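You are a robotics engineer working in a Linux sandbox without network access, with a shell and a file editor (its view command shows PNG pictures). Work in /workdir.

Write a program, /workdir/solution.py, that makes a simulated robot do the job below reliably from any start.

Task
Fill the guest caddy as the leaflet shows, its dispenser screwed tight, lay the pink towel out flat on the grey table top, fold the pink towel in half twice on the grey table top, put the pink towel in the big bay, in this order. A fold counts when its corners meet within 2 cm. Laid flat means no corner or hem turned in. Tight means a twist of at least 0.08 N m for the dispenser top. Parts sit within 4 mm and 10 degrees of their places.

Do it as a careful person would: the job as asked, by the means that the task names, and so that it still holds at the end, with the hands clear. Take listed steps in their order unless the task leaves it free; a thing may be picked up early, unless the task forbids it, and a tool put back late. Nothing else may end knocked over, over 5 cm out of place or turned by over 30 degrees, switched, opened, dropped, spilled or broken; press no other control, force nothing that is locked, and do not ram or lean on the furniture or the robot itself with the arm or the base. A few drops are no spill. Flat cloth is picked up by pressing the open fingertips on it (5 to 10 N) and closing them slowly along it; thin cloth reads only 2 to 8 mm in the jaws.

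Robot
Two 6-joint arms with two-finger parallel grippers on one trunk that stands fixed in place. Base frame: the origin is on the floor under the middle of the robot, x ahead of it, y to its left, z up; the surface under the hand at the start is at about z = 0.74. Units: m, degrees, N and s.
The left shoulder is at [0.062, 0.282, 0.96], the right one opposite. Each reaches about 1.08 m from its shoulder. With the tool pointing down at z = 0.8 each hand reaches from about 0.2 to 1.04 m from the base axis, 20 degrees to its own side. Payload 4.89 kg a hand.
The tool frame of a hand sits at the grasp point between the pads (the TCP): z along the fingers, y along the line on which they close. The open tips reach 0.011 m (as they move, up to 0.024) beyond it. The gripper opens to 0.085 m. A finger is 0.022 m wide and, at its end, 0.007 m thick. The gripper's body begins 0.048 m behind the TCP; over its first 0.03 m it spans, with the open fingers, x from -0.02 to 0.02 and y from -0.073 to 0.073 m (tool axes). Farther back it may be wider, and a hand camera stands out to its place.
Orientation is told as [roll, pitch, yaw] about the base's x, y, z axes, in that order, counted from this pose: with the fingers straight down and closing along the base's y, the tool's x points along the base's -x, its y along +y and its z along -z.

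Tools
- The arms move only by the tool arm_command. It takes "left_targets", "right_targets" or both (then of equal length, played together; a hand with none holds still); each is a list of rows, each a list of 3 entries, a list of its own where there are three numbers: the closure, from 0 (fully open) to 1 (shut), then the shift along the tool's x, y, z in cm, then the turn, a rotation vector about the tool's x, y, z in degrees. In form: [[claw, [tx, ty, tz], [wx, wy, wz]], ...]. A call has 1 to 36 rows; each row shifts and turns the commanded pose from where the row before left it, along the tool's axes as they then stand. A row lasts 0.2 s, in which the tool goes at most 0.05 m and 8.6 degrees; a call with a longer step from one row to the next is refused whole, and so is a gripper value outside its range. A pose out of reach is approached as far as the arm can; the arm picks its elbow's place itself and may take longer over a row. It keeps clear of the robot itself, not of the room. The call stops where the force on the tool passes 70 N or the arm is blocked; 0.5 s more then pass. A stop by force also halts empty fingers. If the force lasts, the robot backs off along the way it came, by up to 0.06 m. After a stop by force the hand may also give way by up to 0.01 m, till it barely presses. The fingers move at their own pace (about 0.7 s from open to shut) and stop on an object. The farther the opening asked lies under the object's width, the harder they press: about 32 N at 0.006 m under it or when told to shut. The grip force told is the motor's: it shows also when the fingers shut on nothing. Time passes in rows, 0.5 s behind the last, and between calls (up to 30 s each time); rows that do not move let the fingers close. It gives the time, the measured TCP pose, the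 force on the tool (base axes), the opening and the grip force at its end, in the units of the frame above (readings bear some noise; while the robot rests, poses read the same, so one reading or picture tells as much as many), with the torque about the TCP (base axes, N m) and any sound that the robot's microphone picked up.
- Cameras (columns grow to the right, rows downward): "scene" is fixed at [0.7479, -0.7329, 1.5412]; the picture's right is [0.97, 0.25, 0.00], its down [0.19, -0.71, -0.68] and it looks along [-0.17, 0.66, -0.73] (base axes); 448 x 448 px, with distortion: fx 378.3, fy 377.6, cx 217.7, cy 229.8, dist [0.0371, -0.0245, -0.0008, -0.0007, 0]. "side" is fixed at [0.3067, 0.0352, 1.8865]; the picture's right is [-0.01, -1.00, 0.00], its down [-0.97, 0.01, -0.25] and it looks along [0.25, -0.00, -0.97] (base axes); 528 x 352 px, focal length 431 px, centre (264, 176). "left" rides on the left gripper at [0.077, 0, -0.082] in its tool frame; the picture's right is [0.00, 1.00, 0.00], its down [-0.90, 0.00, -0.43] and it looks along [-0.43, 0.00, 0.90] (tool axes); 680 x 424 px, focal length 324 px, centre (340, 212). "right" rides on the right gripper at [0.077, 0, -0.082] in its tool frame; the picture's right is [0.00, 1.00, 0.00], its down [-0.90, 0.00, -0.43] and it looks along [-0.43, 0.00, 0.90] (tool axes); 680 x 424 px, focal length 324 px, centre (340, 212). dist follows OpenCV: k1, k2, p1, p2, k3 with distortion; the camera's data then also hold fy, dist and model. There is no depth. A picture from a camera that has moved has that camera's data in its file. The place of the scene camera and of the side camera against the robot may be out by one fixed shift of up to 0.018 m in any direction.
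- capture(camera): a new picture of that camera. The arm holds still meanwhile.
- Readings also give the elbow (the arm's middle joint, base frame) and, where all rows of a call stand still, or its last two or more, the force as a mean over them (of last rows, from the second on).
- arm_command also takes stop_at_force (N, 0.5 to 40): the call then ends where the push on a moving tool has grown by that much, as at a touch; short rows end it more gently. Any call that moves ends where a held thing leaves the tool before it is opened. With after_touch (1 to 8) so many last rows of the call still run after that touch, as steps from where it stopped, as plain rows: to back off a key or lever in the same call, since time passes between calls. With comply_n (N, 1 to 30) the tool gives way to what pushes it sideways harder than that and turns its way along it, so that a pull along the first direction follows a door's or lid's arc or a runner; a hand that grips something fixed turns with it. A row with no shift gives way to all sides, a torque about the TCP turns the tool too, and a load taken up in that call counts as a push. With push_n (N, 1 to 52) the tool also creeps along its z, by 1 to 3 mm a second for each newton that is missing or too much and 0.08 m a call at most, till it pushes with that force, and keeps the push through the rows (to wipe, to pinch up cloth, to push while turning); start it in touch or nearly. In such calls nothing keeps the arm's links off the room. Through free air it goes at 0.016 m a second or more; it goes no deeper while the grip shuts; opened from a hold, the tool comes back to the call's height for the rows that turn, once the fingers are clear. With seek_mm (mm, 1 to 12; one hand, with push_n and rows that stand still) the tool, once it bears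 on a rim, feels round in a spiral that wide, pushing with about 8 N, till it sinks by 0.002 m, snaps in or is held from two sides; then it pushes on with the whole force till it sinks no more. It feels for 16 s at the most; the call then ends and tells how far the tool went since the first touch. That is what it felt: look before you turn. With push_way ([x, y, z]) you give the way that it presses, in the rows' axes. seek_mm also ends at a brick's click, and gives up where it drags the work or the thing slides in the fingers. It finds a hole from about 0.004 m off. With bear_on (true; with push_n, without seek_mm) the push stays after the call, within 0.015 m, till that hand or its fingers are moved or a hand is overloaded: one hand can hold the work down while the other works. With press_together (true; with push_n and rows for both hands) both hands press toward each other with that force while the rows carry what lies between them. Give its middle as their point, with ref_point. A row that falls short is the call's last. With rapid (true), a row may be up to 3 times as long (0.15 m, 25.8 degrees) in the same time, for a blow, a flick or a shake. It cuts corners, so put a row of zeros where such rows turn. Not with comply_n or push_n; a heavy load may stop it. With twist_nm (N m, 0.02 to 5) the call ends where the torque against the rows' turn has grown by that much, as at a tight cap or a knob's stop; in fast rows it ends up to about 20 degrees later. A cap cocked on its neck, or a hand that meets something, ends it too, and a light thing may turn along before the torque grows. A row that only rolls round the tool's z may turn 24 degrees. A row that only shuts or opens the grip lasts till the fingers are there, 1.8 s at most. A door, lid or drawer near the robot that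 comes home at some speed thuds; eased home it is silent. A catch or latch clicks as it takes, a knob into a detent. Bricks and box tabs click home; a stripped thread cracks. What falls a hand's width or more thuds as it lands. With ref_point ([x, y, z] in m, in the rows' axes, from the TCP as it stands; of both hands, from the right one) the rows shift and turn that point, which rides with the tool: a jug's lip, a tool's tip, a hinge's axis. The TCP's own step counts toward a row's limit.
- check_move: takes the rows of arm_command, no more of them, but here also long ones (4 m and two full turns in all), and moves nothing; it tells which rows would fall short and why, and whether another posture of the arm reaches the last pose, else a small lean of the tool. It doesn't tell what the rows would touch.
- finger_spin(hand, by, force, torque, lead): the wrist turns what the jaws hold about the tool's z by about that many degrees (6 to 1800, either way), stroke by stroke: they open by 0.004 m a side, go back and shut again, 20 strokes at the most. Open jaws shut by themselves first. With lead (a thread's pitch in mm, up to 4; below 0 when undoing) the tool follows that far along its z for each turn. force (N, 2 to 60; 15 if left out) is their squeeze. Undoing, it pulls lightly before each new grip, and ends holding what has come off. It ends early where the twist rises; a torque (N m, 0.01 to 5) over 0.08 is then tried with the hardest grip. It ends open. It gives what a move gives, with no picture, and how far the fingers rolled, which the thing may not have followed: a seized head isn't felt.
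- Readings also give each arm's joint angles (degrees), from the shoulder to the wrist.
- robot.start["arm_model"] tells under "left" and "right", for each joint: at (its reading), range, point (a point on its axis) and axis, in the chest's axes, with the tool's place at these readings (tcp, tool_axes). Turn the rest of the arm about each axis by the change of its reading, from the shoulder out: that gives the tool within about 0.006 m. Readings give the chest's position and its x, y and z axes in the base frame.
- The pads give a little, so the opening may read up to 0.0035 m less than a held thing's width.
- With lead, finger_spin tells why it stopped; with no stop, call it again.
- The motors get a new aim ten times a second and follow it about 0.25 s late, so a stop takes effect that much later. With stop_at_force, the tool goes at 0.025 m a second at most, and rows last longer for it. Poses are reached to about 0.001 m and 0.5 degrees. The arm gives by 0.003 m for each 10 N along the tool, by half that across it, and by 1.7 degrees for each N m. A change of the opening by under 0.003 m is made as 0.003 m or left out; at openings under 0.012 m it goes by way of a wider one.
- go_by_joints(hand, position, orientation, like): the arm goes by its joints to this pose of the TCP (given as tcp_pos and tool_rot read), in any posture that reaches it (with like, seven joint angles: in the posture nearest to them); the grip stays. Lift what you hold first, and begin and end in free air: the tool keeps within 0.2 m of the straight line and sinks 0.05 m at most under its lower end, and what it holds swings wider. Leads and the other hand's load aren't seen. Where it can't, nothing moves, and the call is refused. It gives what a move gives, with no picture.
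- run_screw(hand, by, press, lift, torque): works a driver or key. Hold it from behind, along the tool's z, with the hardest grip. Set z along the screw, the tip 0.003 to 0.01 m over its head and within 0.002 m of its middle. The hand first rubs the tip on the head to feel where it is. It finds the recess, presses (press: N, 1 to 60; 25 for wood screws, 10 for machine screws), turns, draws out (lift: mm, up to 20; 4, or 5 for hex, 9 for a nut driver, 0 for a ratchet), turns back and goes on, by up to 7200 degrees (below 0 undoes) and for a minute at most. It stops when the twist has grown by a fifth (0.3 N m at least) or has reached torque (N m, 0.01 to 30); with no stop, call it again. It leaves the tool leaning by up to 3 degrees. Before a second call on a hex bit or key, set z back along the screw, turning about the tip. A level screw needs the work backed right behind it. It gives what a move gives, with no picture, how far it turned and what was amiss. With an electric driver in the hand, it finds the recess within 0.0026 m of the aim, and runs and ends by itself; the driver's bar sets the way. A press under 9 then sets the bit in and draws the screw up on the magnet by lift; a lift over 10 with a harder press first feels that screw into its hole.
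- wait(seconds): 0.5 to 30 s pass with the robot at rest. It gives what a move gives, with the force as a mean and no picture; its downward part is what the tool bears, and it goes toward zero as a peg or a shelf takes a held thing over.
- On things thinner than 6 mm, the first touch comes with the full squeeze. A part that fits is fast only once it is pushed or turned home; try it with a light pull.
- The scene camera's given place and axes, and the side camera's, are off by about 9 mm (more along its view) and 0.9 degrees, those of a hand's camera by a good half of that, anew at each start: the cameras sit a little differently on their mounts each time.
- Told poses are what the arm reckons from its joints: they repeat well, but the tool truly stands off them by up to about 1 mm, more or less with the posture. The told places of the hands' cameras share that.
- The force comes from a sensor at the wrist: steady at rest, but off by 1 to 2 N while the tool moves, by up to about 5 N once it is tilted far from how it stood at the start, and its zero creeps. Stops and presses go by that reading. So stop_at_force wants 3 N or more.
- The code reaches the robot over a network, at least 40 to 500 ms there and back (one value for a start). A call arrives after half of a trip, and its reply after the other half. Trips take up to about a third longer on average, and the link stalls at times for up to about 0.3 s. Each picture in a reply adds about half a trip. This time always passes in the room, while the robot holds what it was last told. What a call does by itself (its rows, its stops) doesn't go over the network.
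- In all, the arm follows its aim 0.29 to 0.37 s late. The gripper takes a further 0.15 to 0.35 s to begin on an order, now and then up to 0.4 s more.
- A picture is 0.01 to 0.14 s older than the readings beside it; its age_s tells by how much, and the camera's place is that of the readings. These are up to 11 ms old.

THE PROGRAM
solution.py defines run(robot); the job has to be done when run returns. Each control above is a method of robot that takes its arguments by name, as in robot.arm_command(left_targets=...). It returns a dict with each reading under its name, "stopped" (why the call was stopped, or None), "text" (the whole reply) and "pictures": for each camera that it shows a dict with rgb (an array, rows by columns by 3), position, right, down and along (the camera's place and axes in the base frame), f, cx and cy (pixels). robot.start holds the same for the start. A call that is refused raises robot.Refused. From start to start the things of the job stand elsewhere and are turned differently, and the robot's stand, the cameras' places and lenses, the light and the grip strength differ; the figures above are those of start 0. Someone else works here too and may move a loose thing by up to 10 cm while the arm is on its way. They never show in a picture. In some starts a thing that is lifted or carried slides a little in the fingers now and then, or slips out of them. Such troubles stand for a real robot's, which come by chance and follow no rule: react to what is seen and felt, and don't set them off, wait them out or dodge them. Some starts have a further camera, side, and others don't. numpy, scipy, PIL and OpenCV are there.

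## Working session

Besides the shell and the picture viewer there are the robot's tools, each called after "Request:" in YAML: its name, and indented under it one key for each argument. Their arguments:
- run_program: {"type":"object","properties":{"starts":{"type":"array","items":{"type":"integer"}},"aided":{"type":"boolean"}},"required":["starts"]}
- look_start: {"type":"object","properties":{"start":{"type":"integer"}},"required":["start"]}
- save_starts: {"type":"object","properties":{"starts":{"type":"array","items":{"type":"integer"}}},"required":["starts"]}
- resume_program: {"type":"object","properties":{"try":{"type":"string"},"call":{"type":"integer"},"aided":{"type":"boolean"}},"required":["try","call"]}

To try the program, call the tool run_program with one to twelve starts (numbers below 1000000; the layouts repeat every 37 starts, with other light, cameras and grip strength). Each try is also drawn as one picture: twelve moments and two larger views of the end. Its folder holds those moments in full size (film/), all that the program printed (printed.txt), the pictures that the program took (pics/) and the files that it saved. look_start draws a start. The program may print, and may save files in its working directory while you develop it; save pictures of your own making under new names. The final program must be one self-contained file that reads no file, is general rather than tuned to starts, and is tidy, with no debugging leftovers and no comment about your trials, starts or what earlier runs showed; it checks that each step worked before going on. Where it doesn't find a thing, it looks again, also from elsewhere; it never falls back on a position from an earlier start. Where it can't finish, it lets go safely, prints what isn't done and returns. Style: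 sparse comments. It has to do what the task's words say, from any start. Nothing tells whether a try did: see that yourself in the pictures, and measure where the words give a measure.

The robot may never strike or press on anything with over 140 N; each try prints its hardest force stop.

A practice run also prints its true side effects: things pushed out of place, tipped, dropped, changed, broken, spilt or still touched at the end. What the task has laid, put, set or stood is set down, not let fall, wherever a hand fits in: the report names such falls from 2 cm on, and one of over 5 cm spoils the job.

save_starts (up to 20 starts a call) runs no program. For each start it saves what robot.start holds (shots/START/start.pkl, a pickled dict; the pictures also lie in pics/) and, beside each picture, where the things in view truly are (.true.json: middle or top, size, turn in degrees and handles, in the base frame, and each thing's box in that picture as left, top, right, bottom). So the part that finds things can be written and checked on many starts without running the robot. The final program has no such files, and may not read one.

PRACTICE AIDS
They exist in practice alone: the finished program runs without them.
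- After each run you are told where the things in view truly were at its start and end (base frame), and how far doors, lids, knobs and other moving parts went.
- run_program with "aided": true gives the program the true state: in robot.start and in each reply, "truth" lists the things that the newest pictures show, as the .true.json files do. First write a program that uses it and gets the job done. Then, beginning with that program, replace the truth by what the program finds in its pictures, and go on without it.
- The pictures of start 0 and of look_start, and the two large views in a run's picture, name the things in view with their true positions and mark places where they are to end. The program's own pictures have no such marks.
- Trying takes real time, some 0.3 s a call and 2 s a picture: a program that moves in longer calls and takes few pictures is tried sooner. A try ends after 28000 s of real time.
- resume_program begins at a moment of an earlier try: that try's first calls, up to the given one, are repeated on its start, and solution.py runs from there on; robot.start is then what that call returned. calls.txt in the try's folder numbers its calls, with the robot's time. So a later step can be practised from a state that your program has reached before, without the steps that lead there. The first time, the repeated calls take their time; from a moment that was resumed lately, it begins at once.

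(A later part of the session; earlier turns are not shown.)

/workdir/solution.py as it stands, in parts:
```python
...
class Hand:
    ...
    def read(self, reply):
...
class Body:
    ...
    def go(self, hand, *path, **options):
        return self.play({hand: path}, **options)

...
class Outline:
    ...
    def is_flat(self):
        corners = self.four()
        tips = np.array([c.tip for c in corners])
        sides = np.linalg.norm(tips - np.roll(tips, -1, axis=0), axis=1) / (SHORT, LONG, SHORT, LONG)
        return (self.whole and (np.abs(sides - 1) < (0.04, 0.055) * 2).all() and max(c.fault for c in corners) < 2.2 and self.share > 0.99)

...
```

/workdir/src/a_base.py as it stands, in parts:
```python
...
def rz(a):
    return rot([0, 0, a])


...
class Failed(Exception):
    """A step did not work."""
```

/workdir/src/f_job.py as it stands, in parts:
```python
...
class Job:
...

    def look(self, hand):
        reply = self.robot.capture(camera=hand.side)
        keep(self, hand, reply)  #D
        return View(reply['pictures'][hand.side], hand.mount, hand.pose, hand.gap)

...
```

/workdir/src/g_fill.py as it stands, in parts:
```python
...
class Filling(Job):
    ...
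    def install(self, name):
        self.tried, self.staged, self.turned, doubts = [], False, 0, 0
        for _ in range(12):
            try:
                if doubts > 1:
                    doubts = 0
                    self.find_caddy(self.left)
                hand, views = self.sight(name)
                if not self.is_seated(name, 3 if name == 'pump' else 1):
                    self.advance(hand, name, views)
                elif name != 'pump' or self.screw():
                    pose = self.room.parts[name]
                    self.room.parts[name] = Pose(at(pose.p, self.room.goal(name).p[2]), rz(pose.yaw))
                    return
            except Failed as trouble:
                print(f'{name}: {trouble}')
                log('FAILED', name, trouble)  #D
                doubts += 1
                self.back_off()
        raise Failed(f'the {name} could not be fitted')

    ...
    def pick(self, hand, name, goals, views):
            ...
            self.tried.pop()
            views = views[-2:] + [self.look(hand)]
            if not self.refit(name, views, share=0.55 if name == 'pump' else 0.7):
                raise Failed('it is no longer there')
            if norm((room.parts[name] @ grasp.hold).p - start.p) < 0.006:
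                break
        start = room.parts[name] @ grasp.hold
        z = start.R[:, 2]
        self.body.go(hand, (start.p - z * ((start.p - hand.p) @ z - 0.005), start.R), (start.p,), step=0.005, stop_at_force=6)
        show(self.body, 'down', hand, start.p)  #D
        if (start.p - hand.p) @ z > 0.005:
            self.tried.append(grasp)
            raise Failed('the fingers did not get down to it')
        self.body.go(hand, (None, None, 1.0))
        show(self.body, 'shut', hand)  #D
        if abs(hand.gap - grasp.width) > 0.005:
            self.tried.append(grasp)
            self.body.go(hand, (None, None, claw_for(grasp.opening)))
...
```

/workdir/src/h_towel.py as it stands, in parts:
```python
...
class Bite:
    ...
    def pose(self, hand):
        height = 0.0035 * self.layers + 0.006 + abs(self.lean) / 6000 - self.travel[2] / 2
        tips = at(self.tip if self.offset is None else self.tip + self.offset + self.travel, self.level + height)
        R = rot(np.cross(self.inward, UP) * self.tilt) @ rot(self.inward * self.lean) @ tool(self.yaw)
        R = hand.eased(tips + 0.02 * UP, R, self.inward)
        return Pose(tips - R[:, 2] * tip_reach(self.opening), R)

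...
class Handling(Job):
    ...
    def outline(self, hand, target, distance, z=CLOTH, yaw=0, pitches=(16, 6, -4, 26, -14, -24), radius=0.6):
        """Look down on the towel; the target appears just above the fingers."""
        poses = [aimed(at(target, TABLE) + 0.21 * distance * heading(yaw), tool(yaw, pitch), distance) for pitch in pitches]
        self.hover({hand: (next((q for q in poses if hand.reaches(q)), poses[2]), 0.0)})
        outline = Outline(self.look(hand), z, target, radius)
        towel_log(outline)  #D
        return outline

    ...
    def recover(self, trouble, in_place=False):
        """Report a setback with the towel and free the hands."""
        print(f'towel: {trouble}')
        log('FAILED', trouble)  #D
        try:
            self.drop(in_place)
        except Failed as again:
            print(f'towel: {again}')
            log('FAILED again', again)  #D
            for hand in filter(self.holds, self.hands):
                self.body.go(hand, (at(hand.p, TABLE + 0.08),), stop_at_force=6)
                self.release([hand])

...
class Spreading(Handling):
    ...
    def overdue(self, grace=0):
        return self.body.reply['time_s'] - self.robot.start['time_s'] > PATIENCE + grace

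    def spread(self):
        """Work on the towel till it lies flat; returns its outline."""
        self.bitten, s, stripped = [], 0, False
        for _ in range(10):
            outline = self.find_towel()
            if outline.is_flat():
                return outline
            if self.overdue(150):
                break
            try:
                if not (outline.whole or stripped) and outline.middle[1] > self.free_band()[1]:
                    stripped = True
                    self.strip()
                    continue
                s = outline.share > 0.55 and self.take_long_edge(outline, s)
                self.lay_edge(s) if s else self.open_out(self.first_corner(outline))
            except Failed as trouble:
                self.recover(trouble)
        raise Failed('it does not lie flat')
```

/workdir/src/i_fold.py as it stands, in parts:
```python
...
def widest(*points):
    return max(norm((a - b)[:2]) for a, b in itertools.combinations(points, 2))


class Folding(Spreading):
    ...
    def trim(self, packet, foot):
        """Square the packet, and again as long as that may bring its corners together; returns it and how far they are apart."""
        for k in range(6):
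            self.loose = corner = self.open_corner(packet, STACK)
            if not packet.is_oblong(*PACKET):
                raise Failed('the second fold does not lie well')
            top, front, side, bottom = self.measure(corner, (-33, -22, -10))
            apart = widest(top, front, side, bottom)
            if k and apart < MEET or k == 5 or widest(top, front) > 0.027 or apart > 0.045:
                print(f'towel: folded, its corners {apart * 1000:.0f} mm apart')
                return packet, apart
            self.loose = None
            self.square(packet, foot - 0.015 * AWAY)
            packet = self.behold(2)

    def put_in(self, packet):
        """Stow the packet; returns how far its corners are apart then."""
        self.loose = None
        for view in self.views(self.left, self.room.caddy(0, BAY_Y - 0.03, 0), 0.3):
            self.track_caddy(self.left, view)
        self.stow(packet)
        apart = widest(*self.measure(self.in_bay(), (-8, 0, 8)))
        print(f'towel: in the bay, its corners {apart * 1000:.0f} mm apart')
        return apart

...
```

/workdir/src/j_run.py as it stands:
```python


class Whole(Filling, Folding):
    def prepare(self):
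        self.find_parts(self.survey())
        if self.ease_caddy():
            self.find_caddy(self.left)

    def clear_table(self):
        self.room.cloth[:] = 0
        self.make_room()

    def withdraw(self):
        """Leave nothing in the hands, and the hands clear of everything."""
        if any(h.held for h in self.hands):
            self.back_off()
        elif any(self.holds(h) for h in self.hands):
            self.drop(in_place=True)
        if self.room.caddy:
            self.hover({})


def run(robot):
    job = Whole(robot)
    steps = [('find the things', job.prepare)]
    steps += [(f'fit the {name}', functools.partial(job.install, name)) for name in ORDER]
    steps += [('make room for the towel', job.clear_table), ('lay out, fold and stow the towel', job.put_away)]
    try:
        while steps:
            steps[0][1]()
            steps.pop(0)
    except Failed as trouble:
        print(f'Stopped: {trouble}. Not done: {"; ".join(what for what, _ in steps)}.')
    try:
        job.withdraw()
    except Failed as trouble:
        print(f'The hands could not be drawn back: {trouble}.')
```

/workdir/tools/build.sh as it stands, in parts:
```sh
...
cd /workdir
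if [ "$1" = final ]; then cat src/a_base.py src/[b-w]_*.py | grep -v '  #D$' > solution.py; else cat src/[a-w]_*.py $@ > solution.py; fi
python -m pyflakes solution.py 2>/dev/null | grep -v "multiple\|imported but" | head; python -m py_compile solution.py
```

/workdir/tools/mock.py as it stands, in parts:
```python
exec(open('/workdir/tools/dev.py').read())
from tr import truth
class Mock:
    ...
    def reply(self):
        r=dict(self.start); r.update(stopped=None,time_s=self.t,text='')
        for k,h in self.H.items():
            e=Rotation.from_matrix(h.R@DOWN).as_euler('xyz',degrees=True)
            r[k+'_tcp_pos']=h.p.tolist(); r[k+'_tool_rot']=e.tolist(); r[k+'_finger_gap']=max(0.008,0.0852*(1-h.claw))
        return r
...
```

View /workdir/v/a.png

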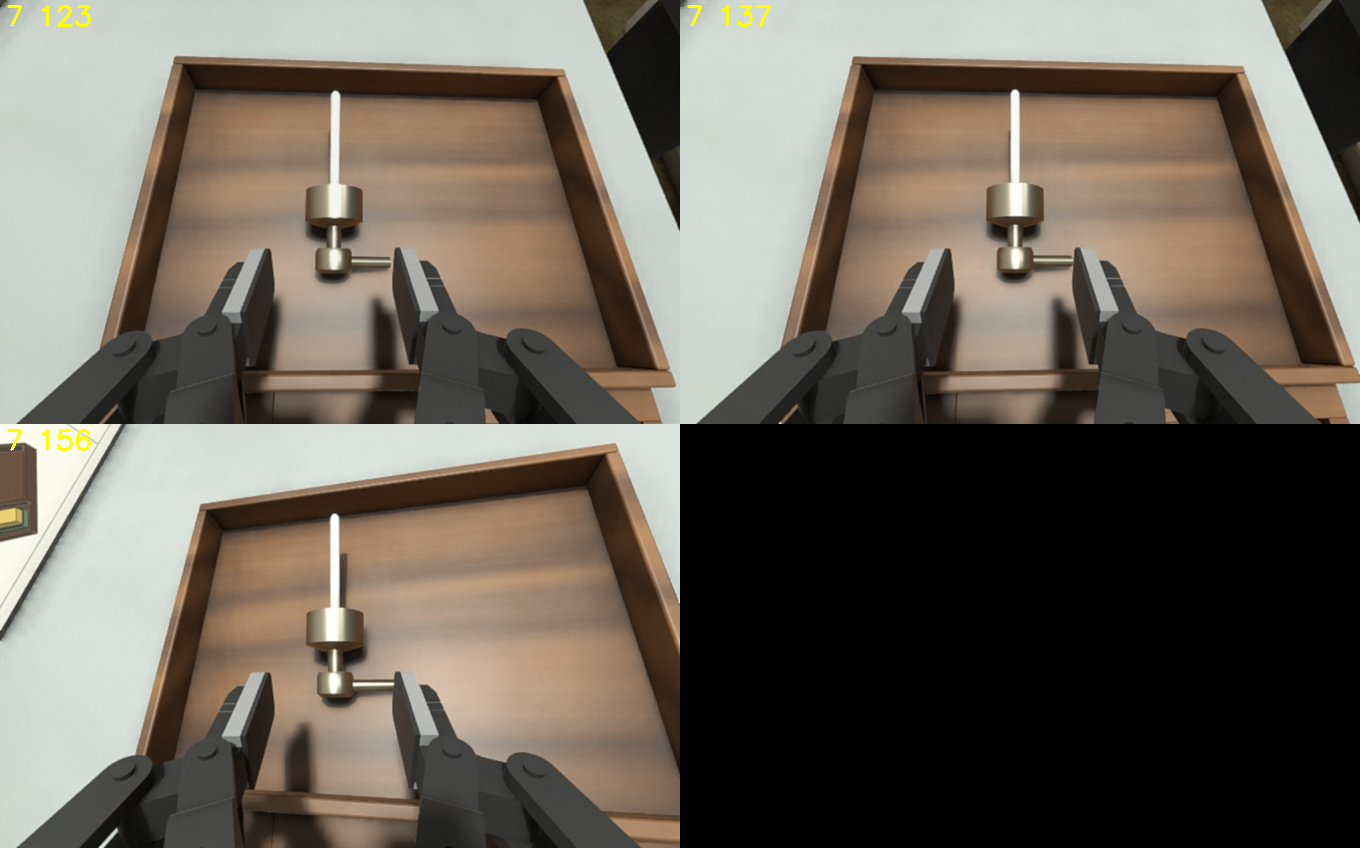

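```bash
cd /workdir && python - <<'E'
def sub(p, old, new):
    s=open(p).read(); assert s.count(old)==1,(p,old,s.count(old)); open(p,'w').write(s.replace(old,new))
sub('src/a_base.py','''    """A step did not work."""
''','''    """A step did not work."""


# A picture that shows something unexpected may leave a fit without a solution.
SETBACKS = (Failed, ValueError, IndexError, cv2.error)
''')
sub('src/f_job.py','''    def look(self, hand):''','''    def say(self, text):
        print(f'{self.body.reply["time_s"]:5.0f} s  {text}')

    def look(self, hand):''')
g='src/g_fill.py'
sub(g,"""            except Failed as trouble:
                print(f'{name}: {trouble}')""","""            except SETBACKS as trouble:
                self.say(f'{name}: {trouble}')""")
sub(g,"""rz(pose.yaw))
                    return
""","""rz(pose.yaw))
                    return self.say(f'{name}: in place')
""")
sub(g,"""        self.body.go(hand, (start.p - z * ((start.p - hand.p) @ z - 0.005), start.R), (start.p,), step=0.005, stop_at_force=6)
""","""        self.body.go(hand, (start.p - z * ((start.p - hand.p) @ z), start.R), step=0.01)
        self.body.go(hand, (start.p,), step=0.005, stop_at_force=6)
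""")
h='src/h_towel.py'
sub(h,"print(f'towel: {trouble}')","self.say(f'towel: {trouble}')")
sub(h,"print(f'towel: {again}')","self.say(f'towel: {again}')")
sub(h,"""            if outline.is_flat():
                return outline""","""            if outline.is_flat():
                self.say('towel: flat')
                return outline""")
sub(h,"""            except Failed as trouble:
                self.recover(trouble)
        raise Failed('it does not lie flat')""","""            except SETBACKS as trouble:
                self.recover(trouble)
        raise Failed('it does not lie flat')""")
f='src/i_fold.py'
sub(f,"""                print(f'towel: folded, its corners {apart * 1000:.0f} mm apart')
""","")
sub(f,"""            apart = widest(top, front, side, bottom)
""","""            apart = widest(top, front, side, bottom)
            self.say(f'towel: folded twice, its corners {apart * 1000:.0f} mm apart')
""")
sub(f,"print(f'towel: in the bay","self.say(f'towel: in the bay")
sub(f,"""            except Failed as trouble:
                self.recover(trouble)
            if self.overdue():""","""            except SETBACKS as trouble:
                self.recover(trouble)
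            if self.overdue():""")
j='src/j_run.py'
sub(j,"""    except Failed as trouble:
        print(f'Stopped""","""    except SETBACKS as trouble:
        print(f'Stopped""")
E
tools/build.sh final; python -m pyflakes solution.py; wc solution.py; grep -n "V\[\|V\.get\|log(\|show(\|peek\|NOW\|TRUTH\|#D\|dbg" solution.py; grep -n "#" solution.py | cut -c1-170; awk 'length>150' solution.py | wc -l
cat > /tmp/mf.py <<'E'
s=open('/workdir/tools/mock.py').read()
s=s.replace("exec(open('/workdir/tools/dev.py').read())","exec(open('/workdir/tools/dev.py').read()); exec(open('/workdir/solution.py').read())",1)
exec(s)
E
python /tmp/mf.py "[(27,2),(16,0),(3,1)]" 2>&1 | cut -c1-150; ASM=1 python /tmp/mf.py "[(27,2)]" 2>&1 | cut -c1-150 | tail -5
```

```text
  2180  14693 112430 solution.py
325:        logs = np.log(cv2.GaussianBlur(picture['rgb'].astype(np.float32), (0, 0), 0.7) + 8)
334:        self.hue, self.burnt = hue, ramp(logs[..., 0], math.log(215), math.log(252))
101:# A picture that shows something unexpected may leave a fit without a solution.
290:# Hue (degrees in log chroma against the table), its spread, the least and the most saturation.
569:# Models stand on z = 0 with their long side along x. The pump's z = 0 is its collar's lower edge, x its spout.
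608:# The ways a part may lie: its turn from upright, and the yaw after which it looks the same.
851:# Set on with its spout this way, the pump points to the caddy's near side once it is tight.
854:# Where the jaws may close: middle, bearings of the closing line, width, how far the tips may pass the middle, cost.
1504:# After so many seconds the towel is not opened out again.
1915:# The least and the greatest size of the towel as it shows after one fold and after two.
1918:# For each fold: the pinch's opening, its offsets across and along the crease, the drag, the last height and the recline.
6
start 27 [ 0.531 -0.163  0.74 ] 0.315 0.746 [-0.398  0.072]
  137 s  towel: flat
  212 s  towel: folded twice, its corners 2 mm apart
  252 s  towel: folded twice, its corners 2 mm apart
  299 s  towel: in the bay, its corners 3 mm apart
  time 299.30000000000007 calls 91 9
start 16 [ 0.46 -0.16  0.74] 0.265 0.64 [-0.395  0.075]
  call 29 [('left', 'walls', 0.002)] 1
  call 30 [('left', 'walls', 0.002)] 1
  call 40 [('right', 'reach', (0.26, -0.31, 1.05), 0), ('right', 'reach', (0.26, -0.32, 1.05), 0), ('right', 'reach', (0.26, -0.33, 1.05), 0)] 4
  159 s  towel: flat
  233 s  towel: folded twice, its corners 2 mm apart
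  272 s  towel: folded twice, its corners 2 mm apart
  320 s  towel: in the bay, its corners 3 mm apart
  time 319.90000000000003 calls 99 9
start 3 [ 0.484 -0.06   0.74 ] 0.265 0.664 [-0.295  0.175]
  138 s  towel: flat
  212 s  towel: folded twice, its corners 2 mm apart
  252 s  towel: folded twice, its corners 2 mm apart
  call 91 [('left', 'reach', (0.51, 0.2, 0.91), -180)] 1
  299 s  towel: in the bay, its corners 3 mm apart
  time 299.3 calls 91 9
start 27 [ 0.531 -0.163  0.74 ] 0.315 0.746 [-0.398  0.072]
  call 11 [('left', 'bottle', -0.004), ('left', 'pump', -0.008)] 2
False
True
True
python3.13: No module named pyflakes
```

```bash
cd /workdir && python - <<'E'
import dis,builtins,types
src=open('solution.py').read(); code=compile(src,'s','exec'); g={}; exec(code,g)
used=set()
def walk(c):
    for i in dis.get_instructions(c):
        if i.opname=='LOAD_GLOBAL' and i.argval not in g and not hasattr(builtins,i.argval): print('undefined',i.argval,c.co_name)
        if i.opname in('LOAD_GLOBAL','LOAD_NAME','LOAD_ATTR','LOAD_METHOD'): used.add(i.argval)
    for k in c.co_consts:
        if isinstance(k,types.CodeType): walk(k)
walk(code)
print('unused',[k for k in g if k not in used and not k.startswith('__')])
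print('unused methods',[(k,m) for k,c in g.items() if isinstance(c,type) and c.__module__=='builtins' for m in vars(c) if m not in used and not m.startswith('__')])
print([l+37*(30+i) for i,l in enumerate((4,8,10,11,16,18,19,22,23,26,29,32))])
E
head -c 600 tools/t12.py; python tools/t12.py 037 2>&1 | cut -c1-200 | tail -14
```

```text
unused ['run']
unused methods []
[1114, 1155, 1194, 1232, 1274, 1313, 1351, 1391, 1429, 1469, 1509, 1549]
import pickle,sys,numpy as np,glob
for d in sorted(glob.glob('runs/%s_start*'%sys.argv[1])):
    f=open(d+'/views.pkl','rb'); last={}; out=[]
    while 1:
        try: p=pickle.load(f)
        except Exception: break
        for n in ('guest caddy','guest set board','caddy leaflet'):
            t=p['truth'].get(n)
            if t:
                c=np.array(t['centre'][:2]+[t['yaw']/300])
                if n in last and np.abs(c-last[n][0]).max()>0.004: out.append('%s %d-%d %s'%(n.split()[-1],last[n][1],p['time'],((c-last[n][0])*[1000,1000,300]).round().tolist()))
                last[n]=(cstart12 ['caddy 12-41 [1.0, 31.0, 0.0]', 'board 421-459 [-1.0, -32.0, -1.0]']
start13 ['caddy 12-38 [1.0, 33.0, 0.0]', 'board 408-446 [-1.0, -30.0, 0.0]']
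start14 ['caddy 13-43 [0.0, 34.0, 0.0]', 'board 443-482 [-2.0, -33.0, -1.0]']
start15 ['caddy 11-37 [0.0, 34.0, 0.0]', 'board 446-482 [2.0, -40.0, 2.0]']
start20 ['caddy 13-39 [0.0, 34.0, 0.0]', 'board 425-464 [-1.0, -32.0, -1.0]']
start24 ['caddy 11-34 [0.0, 34.0, 0.0]', 'board 406-443 [0.0, -30.0, 0.0]']
start28 ['caddy 10-39 [0.0, 34.0, 0.0]', 'board 379-413 [0.0, -28.0, 0.0]']
start30 ['caddy 13-37 [0.0, 34.0, 0.0]', 'board 424-463 [-1.0, -33.0, -1.0]']
start36 ['caddy 11-36 [0.0, 28.0, 0.0]', 'board 411-448 [-2.0, -29.0, -1.0]']
start5 ['caddy 11-37 [0.0, 34.0, 0.0]', 'board 395-431 [0.0, -31.0, 0.0]']
start7 ['caddy 11-32 [0.0, 34.0, 0.0]', 'board 446-483 [0.0, -28.0, 1.0]']
start9 ['caddy 10-37 [0.0, 34.0, 0.0]', 'board 407-442 [-1.0, -31.0, -1.0]']
```

```bash
cd /workdir && cp solution.py old/final_1.py && cp -r src old/src_20
```

```text
(no output)
```

Request:
run_program:
  starts: [1114,1155,1194,1232,1274,1313,1351,1391,1429,1469,1509,1549]
  aided: false

```text
start 1114: the program ran to its end; ended at 203 s after 119 calls; force stops 0; side effects: none; picture: runs/038_start1114/film.png
truly, at the start (base frame, m): square dispenser bottle middle [0.625, -0.449, 0.79], turned -45.0 degrees; round guest jar middle [0.457, -0.446, 0.779], turned 73.0 degrees; wooden jar lid middle [0.445, -0.364, 0.763], turned 91.0 degrees; oblong soap holder middle [0.551, -0.235, 0.751], turned 115.0 degrees; yellow guest soap middle [0.576, -0.349, 0.764], turned -162.0 degrees; dispenser top middle [0.297, -0.545, 0.762], turned 26.0 degrees; pink towel middle [0.446, -0.097, 0.759], its own corners [[0.485, -0.215, 0.745], [0.53, -0.113, 0.748], [0.56, 0.029, 0.743], [0.443, -0.187, 0.79]], 31% lying open; grey table top top [0.645, -0.05,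 0.74], turned -90.0 degrees; big bay top [0.445, 0.186, 0.746], turned -90.0 degrees; caddy leaflet middle [0.794, -0.002, 0.873], turned -92.0 degrees; guest caddy middle [0.445, 0.23, 0.755], turned -90.0 degrees; guest set board middle [0.436, -0.41, 0.782], turned -89.0 degrees
truly, at the end (base frame, m): square dispenser bottle middle [0.539, 0.352, 0.791], turned 0.0 degrees; round guest jar middle [0.457, -0.446, 0.779], turned 73.0 degrees; wooden jar lid middle [0.445, -0.364, 0.763], turned 91.0 degrees; oblong soap holder middle [0.551, -0.235, 0.751], turned 115.0 degrees; yellow guest soap middle [0.576, -0.349, 0.764], turned -162.0 degrees; dispenser top middle [0.464, 0.187, 0.765], turned 134.0 degrees; pink towel middle [0.446, -0.097, 0.759], its own corners [[0.485, -0.215, 0.745], [0.53, -0.113, 0.748], [0.56, 0.029, 0.743], [0.443, -0.187, 0.79]], 31% lying open; grey table top top [0.645, -0.05, 0.74], turned -90.0 degrees; big bay top [0.445, 0.211, 0.746], turned -90.0 degrees; guest set board middle [0.436, -0.41, 0.782], turned -89.0 degrees; guest caddy middle [0.445, 0.255, 0.755], turned -90.0 degrees; blue t-shirt middle [0.633, -0.656, 0.772], its own corners (two of the hem, then the upper outer ends) [[0.554, -0.66, 0.741], [0.626, -0.652, 0.741], [0.682, -0.754, 0.741], [0.578, -0.579, 0.741]], the middle of its top edge [0.717, -0.679, 0.745], 21% lying open
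   85 s  bottle: in place
  133 s  pump: it slipped from the fingers
  139 s  pump: no way to take it
  148 s  pump: no way to take it
  152 s  pump: no way to take it
  161 s  pump: no way to take it
  164 s  pump: no way to take it
  174 s  pump: no way to take it
  177 s  pump: no way to take it
  186 s  pump: no way to take it
  190 s  pump: no way to take it
  199 s  pump: no way to take it
Stopped: the pump could not be fitted. Not done: fit the pump; fit the jar; fit the lid; fit the holder; fit the soap; make room for the towel; lay out, fold and stow the towel.

start 1155: the program ran to its end; ended at 749 s after 313 calls; force stops 0; side effects: none; picture: runs/038_start1155/film.png
truly, at the start (base frame, m): square dispenser bottle middle [0.588, -0.283, 0.785], turned 88.0 degrees; round guest jar middle [0.5, -0.495, 0.779], turned 90.0 degrees; wooden jar lid middle [0.505, -0.405, 0.763], turned 90.0 degrees; oblong soap holder middle [0.395, -0.532, 0.76], turned 136.0 degrees; yellow guest soap middle [0.383, -0.429, 0.764], turned 174.0 degrees; dispenser top middle [0.679, -0.511, 0.759], turned -52.0 degrees; pink towel middle [0.438, -0.141, 0.759], its own corners [[0.474, -0.263, 0.745], [0.559, -0.146, 0.743], [0.557, -0.028, 0.747], [0.423, -0.227, 0.799]], 33% lying open; grey table top top [0.695, -0.1, 0.74], turned -90.0 degrees; big bay top [0.495, 0.136, 0.746], turned -90.0 degrees; guest caddy middle [0.495, 0.18, 0.755], turned -90.0 degrees; caddy leaflet middle [0.866, -0.112, 0.873], turned -105.0 degrees; guest set board middle [0.495, -0.45, 0.782], turned -90.0 degrees
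truly, at the end (base frame, m): square dispenser bottle middle [0.589, 0.311, 0.791], turned 92.0 degrees; round guest jar middle [0.508, 0.31, 0.776], turned 91.0 degrees; wooden jar lid middle [0.508, 0.31, 0.813], turned 85.0 degrees; oblong soap holder middle [0.418, 0.31, 0.757], turned 91.0 degrees; yellow guest soap middle [0.42, 0.31, 0.765], turned -89.0 degrees; dispenser top middle [0.581, 0.311, 0.817], turned -89.0 degrees; pink towel middle [0.491, 0.193, 0.76], its own corners [[0.589, 0.122, 0.762], [0.587, 0.13, 0.755], [0.586, 0.132, 0.749], [0.593, 0.131, 0.768]], 24% lying open; grey table top top [0.695, -0.1, 0.74], turned -90.0 degrees; big bay top [0.495, 0.169, 0.746], turned -90.0 degrees; guest set board middle [0.496, -0.482, 0.782], turned -89.0 degrees; guest caddy middle [0.495, 0.213, 0.755], turned -90.0 degrees; blue t-shirt middle [0.683, -0.706, 0.772], its own corners (two of the hem, then the upper outer ends) [[0.604, -0.71, 0.741], [0.676, -0.702, 0.741], [0.732, -0.804, 0.741], [0.628, -0.629, 0.741]], the middle of its top edge [0.767, -0.729, 0.745], 21% lying open
   81 s  bottle: in place
  121 s  pump: the fingers did not get down to it
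  236 s  pump: in place
  279 s  jar: in place
  319 s  lid: in place
  361 s  holder: in place
  406 s  soap: in place
  556 s  towel: flat
  644 s  towel: folded twice, its corners 28 mm apart
  691 s  towel: folded twice, its corners 19 mm apart
  742 s  towel: in the bay, its corners 17 mm apart

start 1194: the program ran to its end; ended at 3158 s after 1189 calls; force stops 0; side effects: none; picture: runs/038_start1194/film.png
truly, at the start (base frame, m): square dispenser bottle middle [0.38, -0.5, 0.794], turned 98.0 degrees; round guest jar middle [0.5, -0.495, 0.779], turned 90.0 degrees; wooden jar lid middle [0.505, -0.405, 0.763], turned 90.0 degrees; oblong soap holder middle [0.551, -0.296, 0.753], turned -82.0 degrees; yellow guest soap middle [0.428, -0.311, 0.755], turned -129.0 degrees; dispenser top middle [0.656, -0.486, 0.768], turned -155.0 degrees; pink towel middle [0.482, -0.179, 0.76], its own corners [[0.496, -0.297, 0.743], [0.559, -0.2, 0.749], [0.624, -0.088, 0.744], [0.46, -0.265, 0.798]], 30% lying open; grey table top top [0.695, -0.1, 0.74], turned -90.0 degrees; big bay top [0.495, 0.136, 0.746], turned -90.0 degrees; caddy leaflet middle [0.786, -0.079, 0.873], turned -92.0 degrees; guest caddy middle [0.495, 0.18, 0.755], turned -90.0 degrees; guest set board middle [0.495, -0.45, 0.782], turned -90.0 degrees
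truly, at the end (base frame, m): square dispenser bottle middle [0.59, 0.312, 0.791], turned 88.0 degrees; round guest jar middle [0.51, 0.312, 0.776], turned 90.0 degrees; wooden jar lid middle [0.509, 0.312, 0.813], turned 84.0 degrees; oblong soap holder middle [0.419, 0.312, 0.757], turned -90.0 degrees; yellow guest soap middle [0.42, 0.312, 0.765], turned -90.0 degrees; dispenser top middle [0.582, 0.312, 0.817], turned -90.0 degrees; pink towel middle [0.499, -0.177, 0.755], its own corners [[0.453, -0.128, 0.743], [0.524, -0.305, 0.75], [0.411, -0.343, 0.764], [0.564, -0.152, 0.745]], 34% lying open; grey table top top [0.695, -0.1, 0.74], turned -90.0 degrees; big bay top [0.496, 0.171, 0.746], turned -90.0 degrees; guest set board middle [0.495, -0.48, 0.782], turned -90.0 degrees; guest caddy middle [0.496, 0.215, 0.755], turned -90.0 degrees; blue t-shirt middle [0.683, -0.706, 0.772], its own corners (two of the hem, then the upper outer ends) [[0.604, -0.71, 0.741], [0.676, -0.702, 0.741], [0.732, -0.804, 0.741], [0.628, -0.629, 0.741]], the middle of its top edge [0.767, -0.729, 0.745], 21% lying open
   81 s  bottle: in place
  111 s  pump: no way to take it
  114 s  pump: no way to take it
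  213 s  pump: in place
  257 s  jar: in place
  298 s  lid: in place
  340 s  holder: in place
  382 s  soap: in place
  473 s  towel: flat
  543 s  towel: a layer is not in the jaws
  602 s  towel: folded twice, its corners 43 mm apart
  769 s  towel: flat
  863 s  towel: folded twice, its corners 27 mm apart
  909 s  towel: folded twice, its corners 13 mm apart
  953 s  towel: the towel does not lie in the bay
  981 s  towel: what is held is no corner
 1022 s  towel: what is held is no corner
 1063 s  towel: what is held is no corner
 1104 s  towel: what is held is no corner
 1406 s  towel: flat
 1499 s  towel: folded twice, its corners 34 mm apart
 1545 s  towel: folded twice, its corners 34 mm apart
 1580 s  towel: the second fold does not lie well
 1719 s  towel: flat
 1788 s  towel: a layer is not in the jaws
 1849 s  towel: folded twice, its corners 29 mm apart
 1894 s  towel: folded twice, its corners 34 mm apart
 2007 s  towel: flat
 2073 s  towel: a layer is not in the jaws
 2126 s  towel: folded twice, its corners 37 mm apart
 2211 s  towel: what is held is no corner
 2326 s  towel: flat
 2395 s  towel: a layer is not in the jaws
 2447 s  towel: folded twice, its corners 36 mm apart
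 2592 s  towel: flat
 2674 s  towel: folded twice, its corners 32 mm apart
 2716 s  towel: folded twice, its corners 32 mm apart
 2758 s  towel: folded twice, its corners 25 mm apart
 2801 s  towel: folded twice, its corners 22 mm apart
 2845 s  towel: folded twice, its corners 24 mm apart
 2887 s  towel: folded twice, its corners 44 mm apart
 2971 s  towel: what is held is no corner
 3012 s  towel: what is held is no corner
 3053 s  towel: what is held is no corner
 3094 s  towel: what is held is no corner
 3136 s  towel: what is held is no corner
 3155 s  towel: it does not lie flat
Stopped: the towel is not folded well and in the bay. Not done: lay out, fold and stow the towel.

start 1232: the program ran to its end; ended at 1300 s after 518 calls; force stops 0; side effects: none; picture: runs/038_start1232/film.png
truly, at the start (base frame, m): square dispenser bottle middle [0.593, -0.308, 0.785], turned -132.0 degrees; round guest jar middle [0.5, -0.495, 0.779], turned 90.0 degrees; wooden jar lid middle [0.505, -0.405, 0.763], turned 90.0 degrees; oblong soap holder middle [0.68, -0.513, 0.757], turned -55.0 degrees; yellow guest soap middle [0.347, -0.416, 0.764], turned -72.0 degrees; dispenser top middle [0.571, -0.584, 0.762], turned -19.0 degrees; pink towel middle [0.488, -0.16, 0.759], its own corners [[0.522, -0.279, 0.745], [0.605, -0.156, 0.743], [0.597, -0.027, 0.753], [0.489, -0.247, 0.793]], 32% lying open; grey table top top [0.695, -0.1, 0.74], turned -90.0 degrees; big bay top [0.495, 0.136, 0.746], turned -90.0 degrees; caddy leaflet middle [0.812, -0.093, 0.873], turned -93.0 degrees; guest caddy middle [0.495, 0.18, 0.755], turned -90.0 degrees; guest set board middle [0.495, -0.45, 0.782], turned -90.0 degrees
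truly, at the end (base frame, m): square dispenser bottle middle [0.59, 0.31, 0.791], turned -90.0 degrees; round guest jar middle [0.508, 0.31, 0.776], turned 89.0 degrees; wooden jar lid middle [0.508, 0.309, 0.813], turned 84.0 degrees; oblong soap holder middle [0.417, 0.311, 0.757], turned -90.0 degrees; yellow guest soap middle [0.418, 0.31, 0.765], turned -90.0 degrees; dispenser top middle [0.582, 0.31, 0.817], turned -88.0 degrees; pink towel middle [0.488, 0.194, 0.761], its own corners [[0.582, 0.121, 0.758], [0.586, 0.132, 0.755], [0.582, 0.135, 0.749], [0.593, 0.135, 0.769]], 25% lying open; grey table top top [0.695, -0.1, 0.74], turned -90.0 degrees; big bay top [0.494, 0.171, 0.746], turned -90.0 degrees; guest set board middle [0.495, -0.48, 0.782], turned -90.0 degrees; guest caddy middle [0.494, 0.215, 0.755], turned -90.0 degrees; blue t-shirt middle [0.683, -0.705, 0.772], its own corners (two of the hem, then the upper outer ends) [[0.604, -0.71, 0.741], [0.676, -0.702, 0.741], [0.733, -0.804, 0.741], [0.628, -0.629, 0.741]], the middle of its top edge [0.767, -0.728, 0.745], 21% lying open
   82 s  bottle: in place
  204 s  pump: in place
  246 s  jar: in place
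  287 s  lid: in place
  320 s  holder: it slipped from the fingers
  343 s  holder: in place
  385 s  soap: in place
  521 s  towel: flat
  586 s  towel: a layer is not in the jaws
  634 s  towel: the second fold does not lie well
  737 s  towel: flat
  825 s  towel: folded twice, its corners 24 mm apart
  870 s  towel: folded twice, its corners 33 mm apart
  912 s  towel: folded twice, its corners 7 mm apart
  961 s  towel: in the bay, its corners 69 mm apart
 1105 s  towel: flat
 1196 s  towel: folded twice, its corners 32 mm apart
 1240 s  towel: folded twice, its corners 19 mm apart
 1293 s  towel: in the bay, its corners 18 mm apart

start 1274: the program ran to its end; ended at 227 s after 125 calls; force stops 0; side effects: none; picture: runs/038_start1274/film.png
truly, at the start (base frame, m): square dispenser bottle middle [0.677, -0.445, 0.785], turned -70.0 degrees; round guest jar middle [0.439, -0.494, 0.779], turned 90.0 degrees; wooden jar lid middle [0.48, -0.404, 0.763], turned -134.0 degrees; oblong soap holder middle [0.372, -0.62, 0.751], turned -75.0 degrees; yellow guest soap middle [0.342, -0.426, 0.764], turned -107.0 degrees; dispenser top middle [0.569, -0.371, 0.774], turned 16.0 degrees; pink towel middle [0.477, -0.157, 0.76], its own corners [[0.499, -0.278, 0.744], [0.577, -0.151, 0.759], [0.609, -0.058, 0.744], [0.458, -0.243, 0.797]], 31% lying open; grey table top top [0.645, -0.1, 0.74], turned -90.0 degrees; big bay top [0.445, 0.136, 0.746], turned -90.0 degrees; guest caddy middle [0.445, 0.18, 0.755], turned -90.0 degrees; caddy leaflet middle [0.743, -0.09, 0.873], turned -88.0 degrees; guest set board middle [0.434, -0.449, 0.782], turned -90.0 degrees
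truly, at the end (base frame, m): square dispenser bottle middle [0.534, 0.309, 0.791], turned -90.0 degrees; round guest jar middle [0.439, -0.494, 0.779], turned 90.0 degrees; wooden jar lid middle [0.48, -0.404, 0.763], turned -134.0 degrees; oblong soap holder middle [0.372, -0.62, 0.751], turned -75.0 degrees; yellow guest soap middle [0.342, -0.426, 0.764], turned -107.0 degrees; dispenser top middle [0.569, -0.371, 0.774], turned 16.0 degrees; pink towel middle [0.477, -0.157, 0.76], its own corners [[0.499, -0.278, 0.744], [0.577, -0.151, 0.759], [0.609, -0.058, 0.744], [0.458, -0.243, 0.797]], 31% lying open; grey table top top [0.645, -0.1, 0.74], turned -90.0 degrees; big bay top [0.439, 0.167, 0.746], turned -90.0 degrees; guest set board middle [0.434, -0.449, 0.782], turned -90.0 degrees; guest caddy middle [0.439, 0.211, 0.755], turned -90.0 degrees; blue t-shirt middle [0.633, -0.706, 0.772], its own corners (two of the hem, then the upper outer ends) [[0.554, -0.71, 0.741], [0.626, -0.702, 0.741], [0.682, -0.804, 0.741], [0.578, -0.629, 0.741]], the middle of its top edge [0.717, -0.729, 0.745], 21% lying open
   85 s  bottle: in place
  119 s  pump: no way to take it
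  124 s  pump: no way to take it
  134 s  pump: no way to take it
  138 s  pump: no way to take it
  152 s  pump: no way to take it
  159 s  pump: no way to take it
  173 s  pump: it is no longer there
  183 s  pump: no way to take it
  195 s  pump: no way to take it
  208 s  pump: the fingers did not get down to it
  219 s  pump: no way to take it
  223 s  pump: no way to take it
Stopped: the pump could not be fitted. Not done: fit the pump; fit the jar; fit the lid; fit the holder; fit the soap; make room for the towel; lay out, fold and stow the towel.

start 1313: the program ran to its end; ended at 3113 s after 1091 calls; force stops 0; side effects: none; picture: runs/038_start1313/film.png
truly, at the start (base frame, m): square dispenser bottle middle [0.62, -0.136, 0.785], turned 53.0 degrees; round guest jar middle [0.48, -0.394, 0.779], turned 149.0 degrees; wooden jar lid middle [0.502, -0.315, 0.763], turned 88.0 degrees; oblong soap holder middle [0.364, -0.43, 0.76], turned 86.0 degrees; yellow guest soap middle [0.372, -0.315, 0.764], turned 95.0 degrees; dispenser top middle [0.665, -0.389, 0.762], turned -35.0 degrees; pink towel middle [0.466, -0.046, 0.759], its own corners [[0.475, -0.169, 0.746], [0.545, -0.065, 0.747], [0.607, 0.05, 0.743], [0.444, -0.131, 0.792]], 30% lying open; grey table top top [0.695, 0.0, 0.74], turned -90.0 degrees; big bay top [0.495, 0.236, 0.746], turned -90.0 degrees; caddy leaflet middle [0.803, -0.03, 0.873], turned -93.0 degrees; guest caddy middle [0.495, 0.28, 0.755], turned -90.0 degrees; guest set board middle [0.491, -0.36, 0.782], turned -92.0 degrees
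truly, at the end (base frame, m): square dispenser bottle middle [0.59, 0.401, 0.791], turned 90.0 degrees; round guest jar middle [0.509, 0.401, 0.776], turned 146.0 degrees; wooden jar lid middle [0.509, 0.401, 0.813], turned 81.0 degrees; oblong soap holder middle [0.418, 0.402, 0.757], turned 89.0 degrees; yellow guest soap middle [0.419, 0.401, 0.765], turned 89.0 degrees; dispenser top middle [0.582, 0.401, 0.817], turned -90.0 degrees; pink towel middle [0.488, 0.281, 0.76], its own corners [[0.589, 0.212, 0.749], [0.592, 0.223, 0.766], [0.582, 0.21, 0.757], [0.589, 0.233, 0.756]], 25% lying open; grey table top top [0.695, 0.0, 0.74], turned -90.0 degrees; big bay top [0.495, 0.259, 0.746], turned -90.0 degrees; guest set board middle [0.492, -0.39, 0.782], turned -90.0 degrees; guest caddy middle [0.495, 0.303, 0.755], turned -90.0 degrees; blue t-shirt middle [0.683, -0.606, 0.772], its own corners (two of the hem, then the upper outer ends) [[0.604, -0.61, 0.741], [0.676, -0.602, 0.741], [0.732, -0.704, 0.741], [0.628, -0.529, 0.741]], the middle of its top edge [0.767, -0.629, 0.745], 21% lying open
   90 s  bottle: in place
  222 s  pump: in place
  270 s  jar: in place
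  316 s  lid: in place
  363 s  holder: in place
  409 s  soap: in place
  538 s  towel: flat
  606 s  towel: a layer is not in the jaws
  639 s  towel: a layer is not in the jaws
  654 s  towel: the first fold does not lie well
  781 s  towel: flat
  870 s  towel: folded twice, its corners 21 mm apart
  915 s  towel: folded twice, its corners 19 mm apart
  971 s  towel: in the bay, its corners 36 mm apart
 1112 s  towel: flat
 1206 s  towel: folded twice, its corners 25 mm apart
 1250 s  towel: folded twice, its corners 36 mm apart
 1286 s  towel: the second fold does not lie well
 1346 s  towel: the cloth could not be pinched
 1377 s  towel: what is held is no corner
 1667 s  towel: flat
 1765 s  towel: folded twice, its corners 26 mm apart
 1809 s  towel: folded twice, its corners 19 mm apart
 1867 s  towel: in the bay, its corners 20 mm apart
 1925 s  towel: the cloth could not be pinched
 1958 s  towel: what is held is no corner
 2002 s  towel: what is held is no corner
 2046 s  towel: what is held is no corner
 2091 s  towel: what is held is no corner
 2135 s  towel: what is held is no corner
 2240 s  towel: flat
 2306 s  towel: a layer is not in the jaws
 2357 s  towel: the second fold does not lie well
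 2422 s  towel: the towel slipped
 2565 s  towel: flat
 2653 s  towel: folded twice, its corners 22 mm apart
 2699 s  towel: folded twice, its corners 20 mm apart
 2743 s  towel: folded twice, its corners 30 mm apart
 2868 s  towel: flat
 2961 s  towel: folded twice, its corners 20 mm apart
 3006 s  towel: folded twice, its corners 22 mm apart
 3051 s  towel: folded twice, its corners 17 mm apart
 3106 s  towel: in the bay, its corners 18 mm apart

start 1351: the program ran to its end; ended at 1645 s after 671 calls; force stops 0; side effects: none; picture: runs/038_start1351/film.png
truly, at the start (base frame, m): square dispenser bottle middle [0.613, -0.558, 0.785], turned 15.0 degrees; round guest jar middle [0.592, -0.449, 0.779], turned -63.0 degrees; wooden jar lid middle [0.555, -0.355, 0.763], turned 90.0 degrees; oblong soap holder middle [0.69, -0.341, 0.76], turned 20.0 degrees; yellow guest soap middle [0.653, -0.185, 0.755], turned 0.0 degrees; dispenser top middle [0.474, -0.296, 0.762], turned -23.0 degrees; pink towel middle [0.564, -0.165, 0.761], its own corners [[0.598, -0.286, 0.746], [0.62, -0.138, 0.745], [0.649, -0.035, 0.744], [0.604, -0.236, 0.796]], 28% lying open; grey table top top [0.745, -0.05, 0.74], turned -90.0 degrees; big bay top [0.545, 0.186, 0.746], turned -90.0 degrees; guest caddy middle [0.545, 0.23, 0.755], turned -90.0 degrees; guest set board middle [0.545, -0.4, 0.782], turned -90.0 degrees; caddy leaflet middle [0.858, -0.035, 0.873], turned -89.0 degrees
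truly, at the end (base frame, m): square dispenser bottle middle [0.639, 0.361, 0.791], turned -1.0 degrees; round guest jar middle [0.558, 0.36, 0.776], turned -64.0 degrees; wooden jar lid middle [0.557, 0.361, 0.813], turned 72.0 degrees; oblong soap holder middle [0.468, 0.362, 0.757], turned 90.0 degrees; yellow guest soap middle [0.468, 0.362, 0.765], turned 90.0 degrees; dispenser top middle [0.631, 0.361, 0.817], turned -89.0 degrees; pink towel middle [0.541, 0.243, 0.761], its own corners [[0.63, 0.168, 0.759], [0.631, 0.179, 0.755], [0.639, 0.18, 0.749], [0.635, 0.172, 0.771]], 24% lying open; grey table top top [0.745, -0.05, 0.74], turned -90.0 degrees; big bay top [0.543, 0.219, 0.746], turned -90.0 degrees; guest set board middle [0.545, -0.433, 0.782], turned -90.0 degrees; guest caddy middle [0.544, 0.263, 0.755], turned -90.0 degrees; blue t-shirt middle [0.733, -0.656, 0.772], its own corners (two of the hem, then the upper outer ends) [[0.654, -0.66, 0.741], [0.726, -0.652, 0.741], [0.782, -0.754, 0.741], [0.678, -0.579, 0.741]], the middle of its top edge [0.817, -0.679, 0.745], 21% lying open
   82 s  bottle: in place
  201 s  pump: in place
  245 s  jar: in place
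  250 s  lid: it is no longer there
  290 s  lid: it slipped from the fingers
  319 s  lid: in place
  362 s  holder: in place
  398 s  soap: it has shifted in the fingers
  426 s  soap: it has shifted in the fingers
  451 s  soap: it has shifted in the fingers
  482 s  soap: in place
  604 s  towel: flat
  664 s  towel: a layer is not in the jaws
  709 s  towel: the second fold does not lie well
  912 s  towel: flat
  976 s  towel: a layer is not in the jaws
 1033 s  towel: folded twice, its corners 28 mm apart
 1145 s  towel: flat
 1234 s  towel: folded twice, its corners 21 mm apart
 1277 s  towel: folded twice, its corners 29 mm apart
 1314 s  towel: the second fold does not lie well
 1415 s  towel: flat
 1500 s  towel: folded twice, its corners 32 mm apart
 1544 s  towel: folded twice, its corners 27 mm apart
 1586 s  towel: folded twice, its corners 18 mm apart
 1639 s  towel: in the bay, its corners 15 mm apart

start 1391: the program ran to its end; ended at 2049 s after 734 calls; force stops 0; side effects: none; picture: runs/038_start1391/film.png
truly, at the start (base frame, m): square dispenser bottle middle [0.64, -0.326, 0.785], turned -7.0 degrees; round guest jar middle [0.535, -0.489, 0.779], turned 122.0 degrees; wooden jar lid middle [0.495, -0.391, 0.763], turned -11.0 degrees; oblong soap holder middle [0.358, -0.566, 0.756], turned -6.0 degrees; yellow guest soap middle [0.389, -0.459, 0.764], turned 100.0 degrees; dispenser top middle [0.741, -0.446, 0.759], turned -122.0 degrees; pink towel middle [0.442, -0.143, 0.76], its own corners [[0.476, -0.263, 0.746], [0.525, -0.16, 0.747], [0.558, -0.016, 0.743], [0.432, -0.226, 0.794]], 30% lying open; grey table top top [0.695, -0.1, 0.74], turned -90.0 degrees; big bay top [0.495, 0.136, 0.746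], turned -90.0 degrees; guest caddy middle [0.495, 0.18, 0.755], turned -90.0 degrees; caddy leaflet middle [0.859, -0.062, 0.873], turned -91.0 degrees; guest set board middle [0.495, -0.45, 0.782], turned -90.0 degrees
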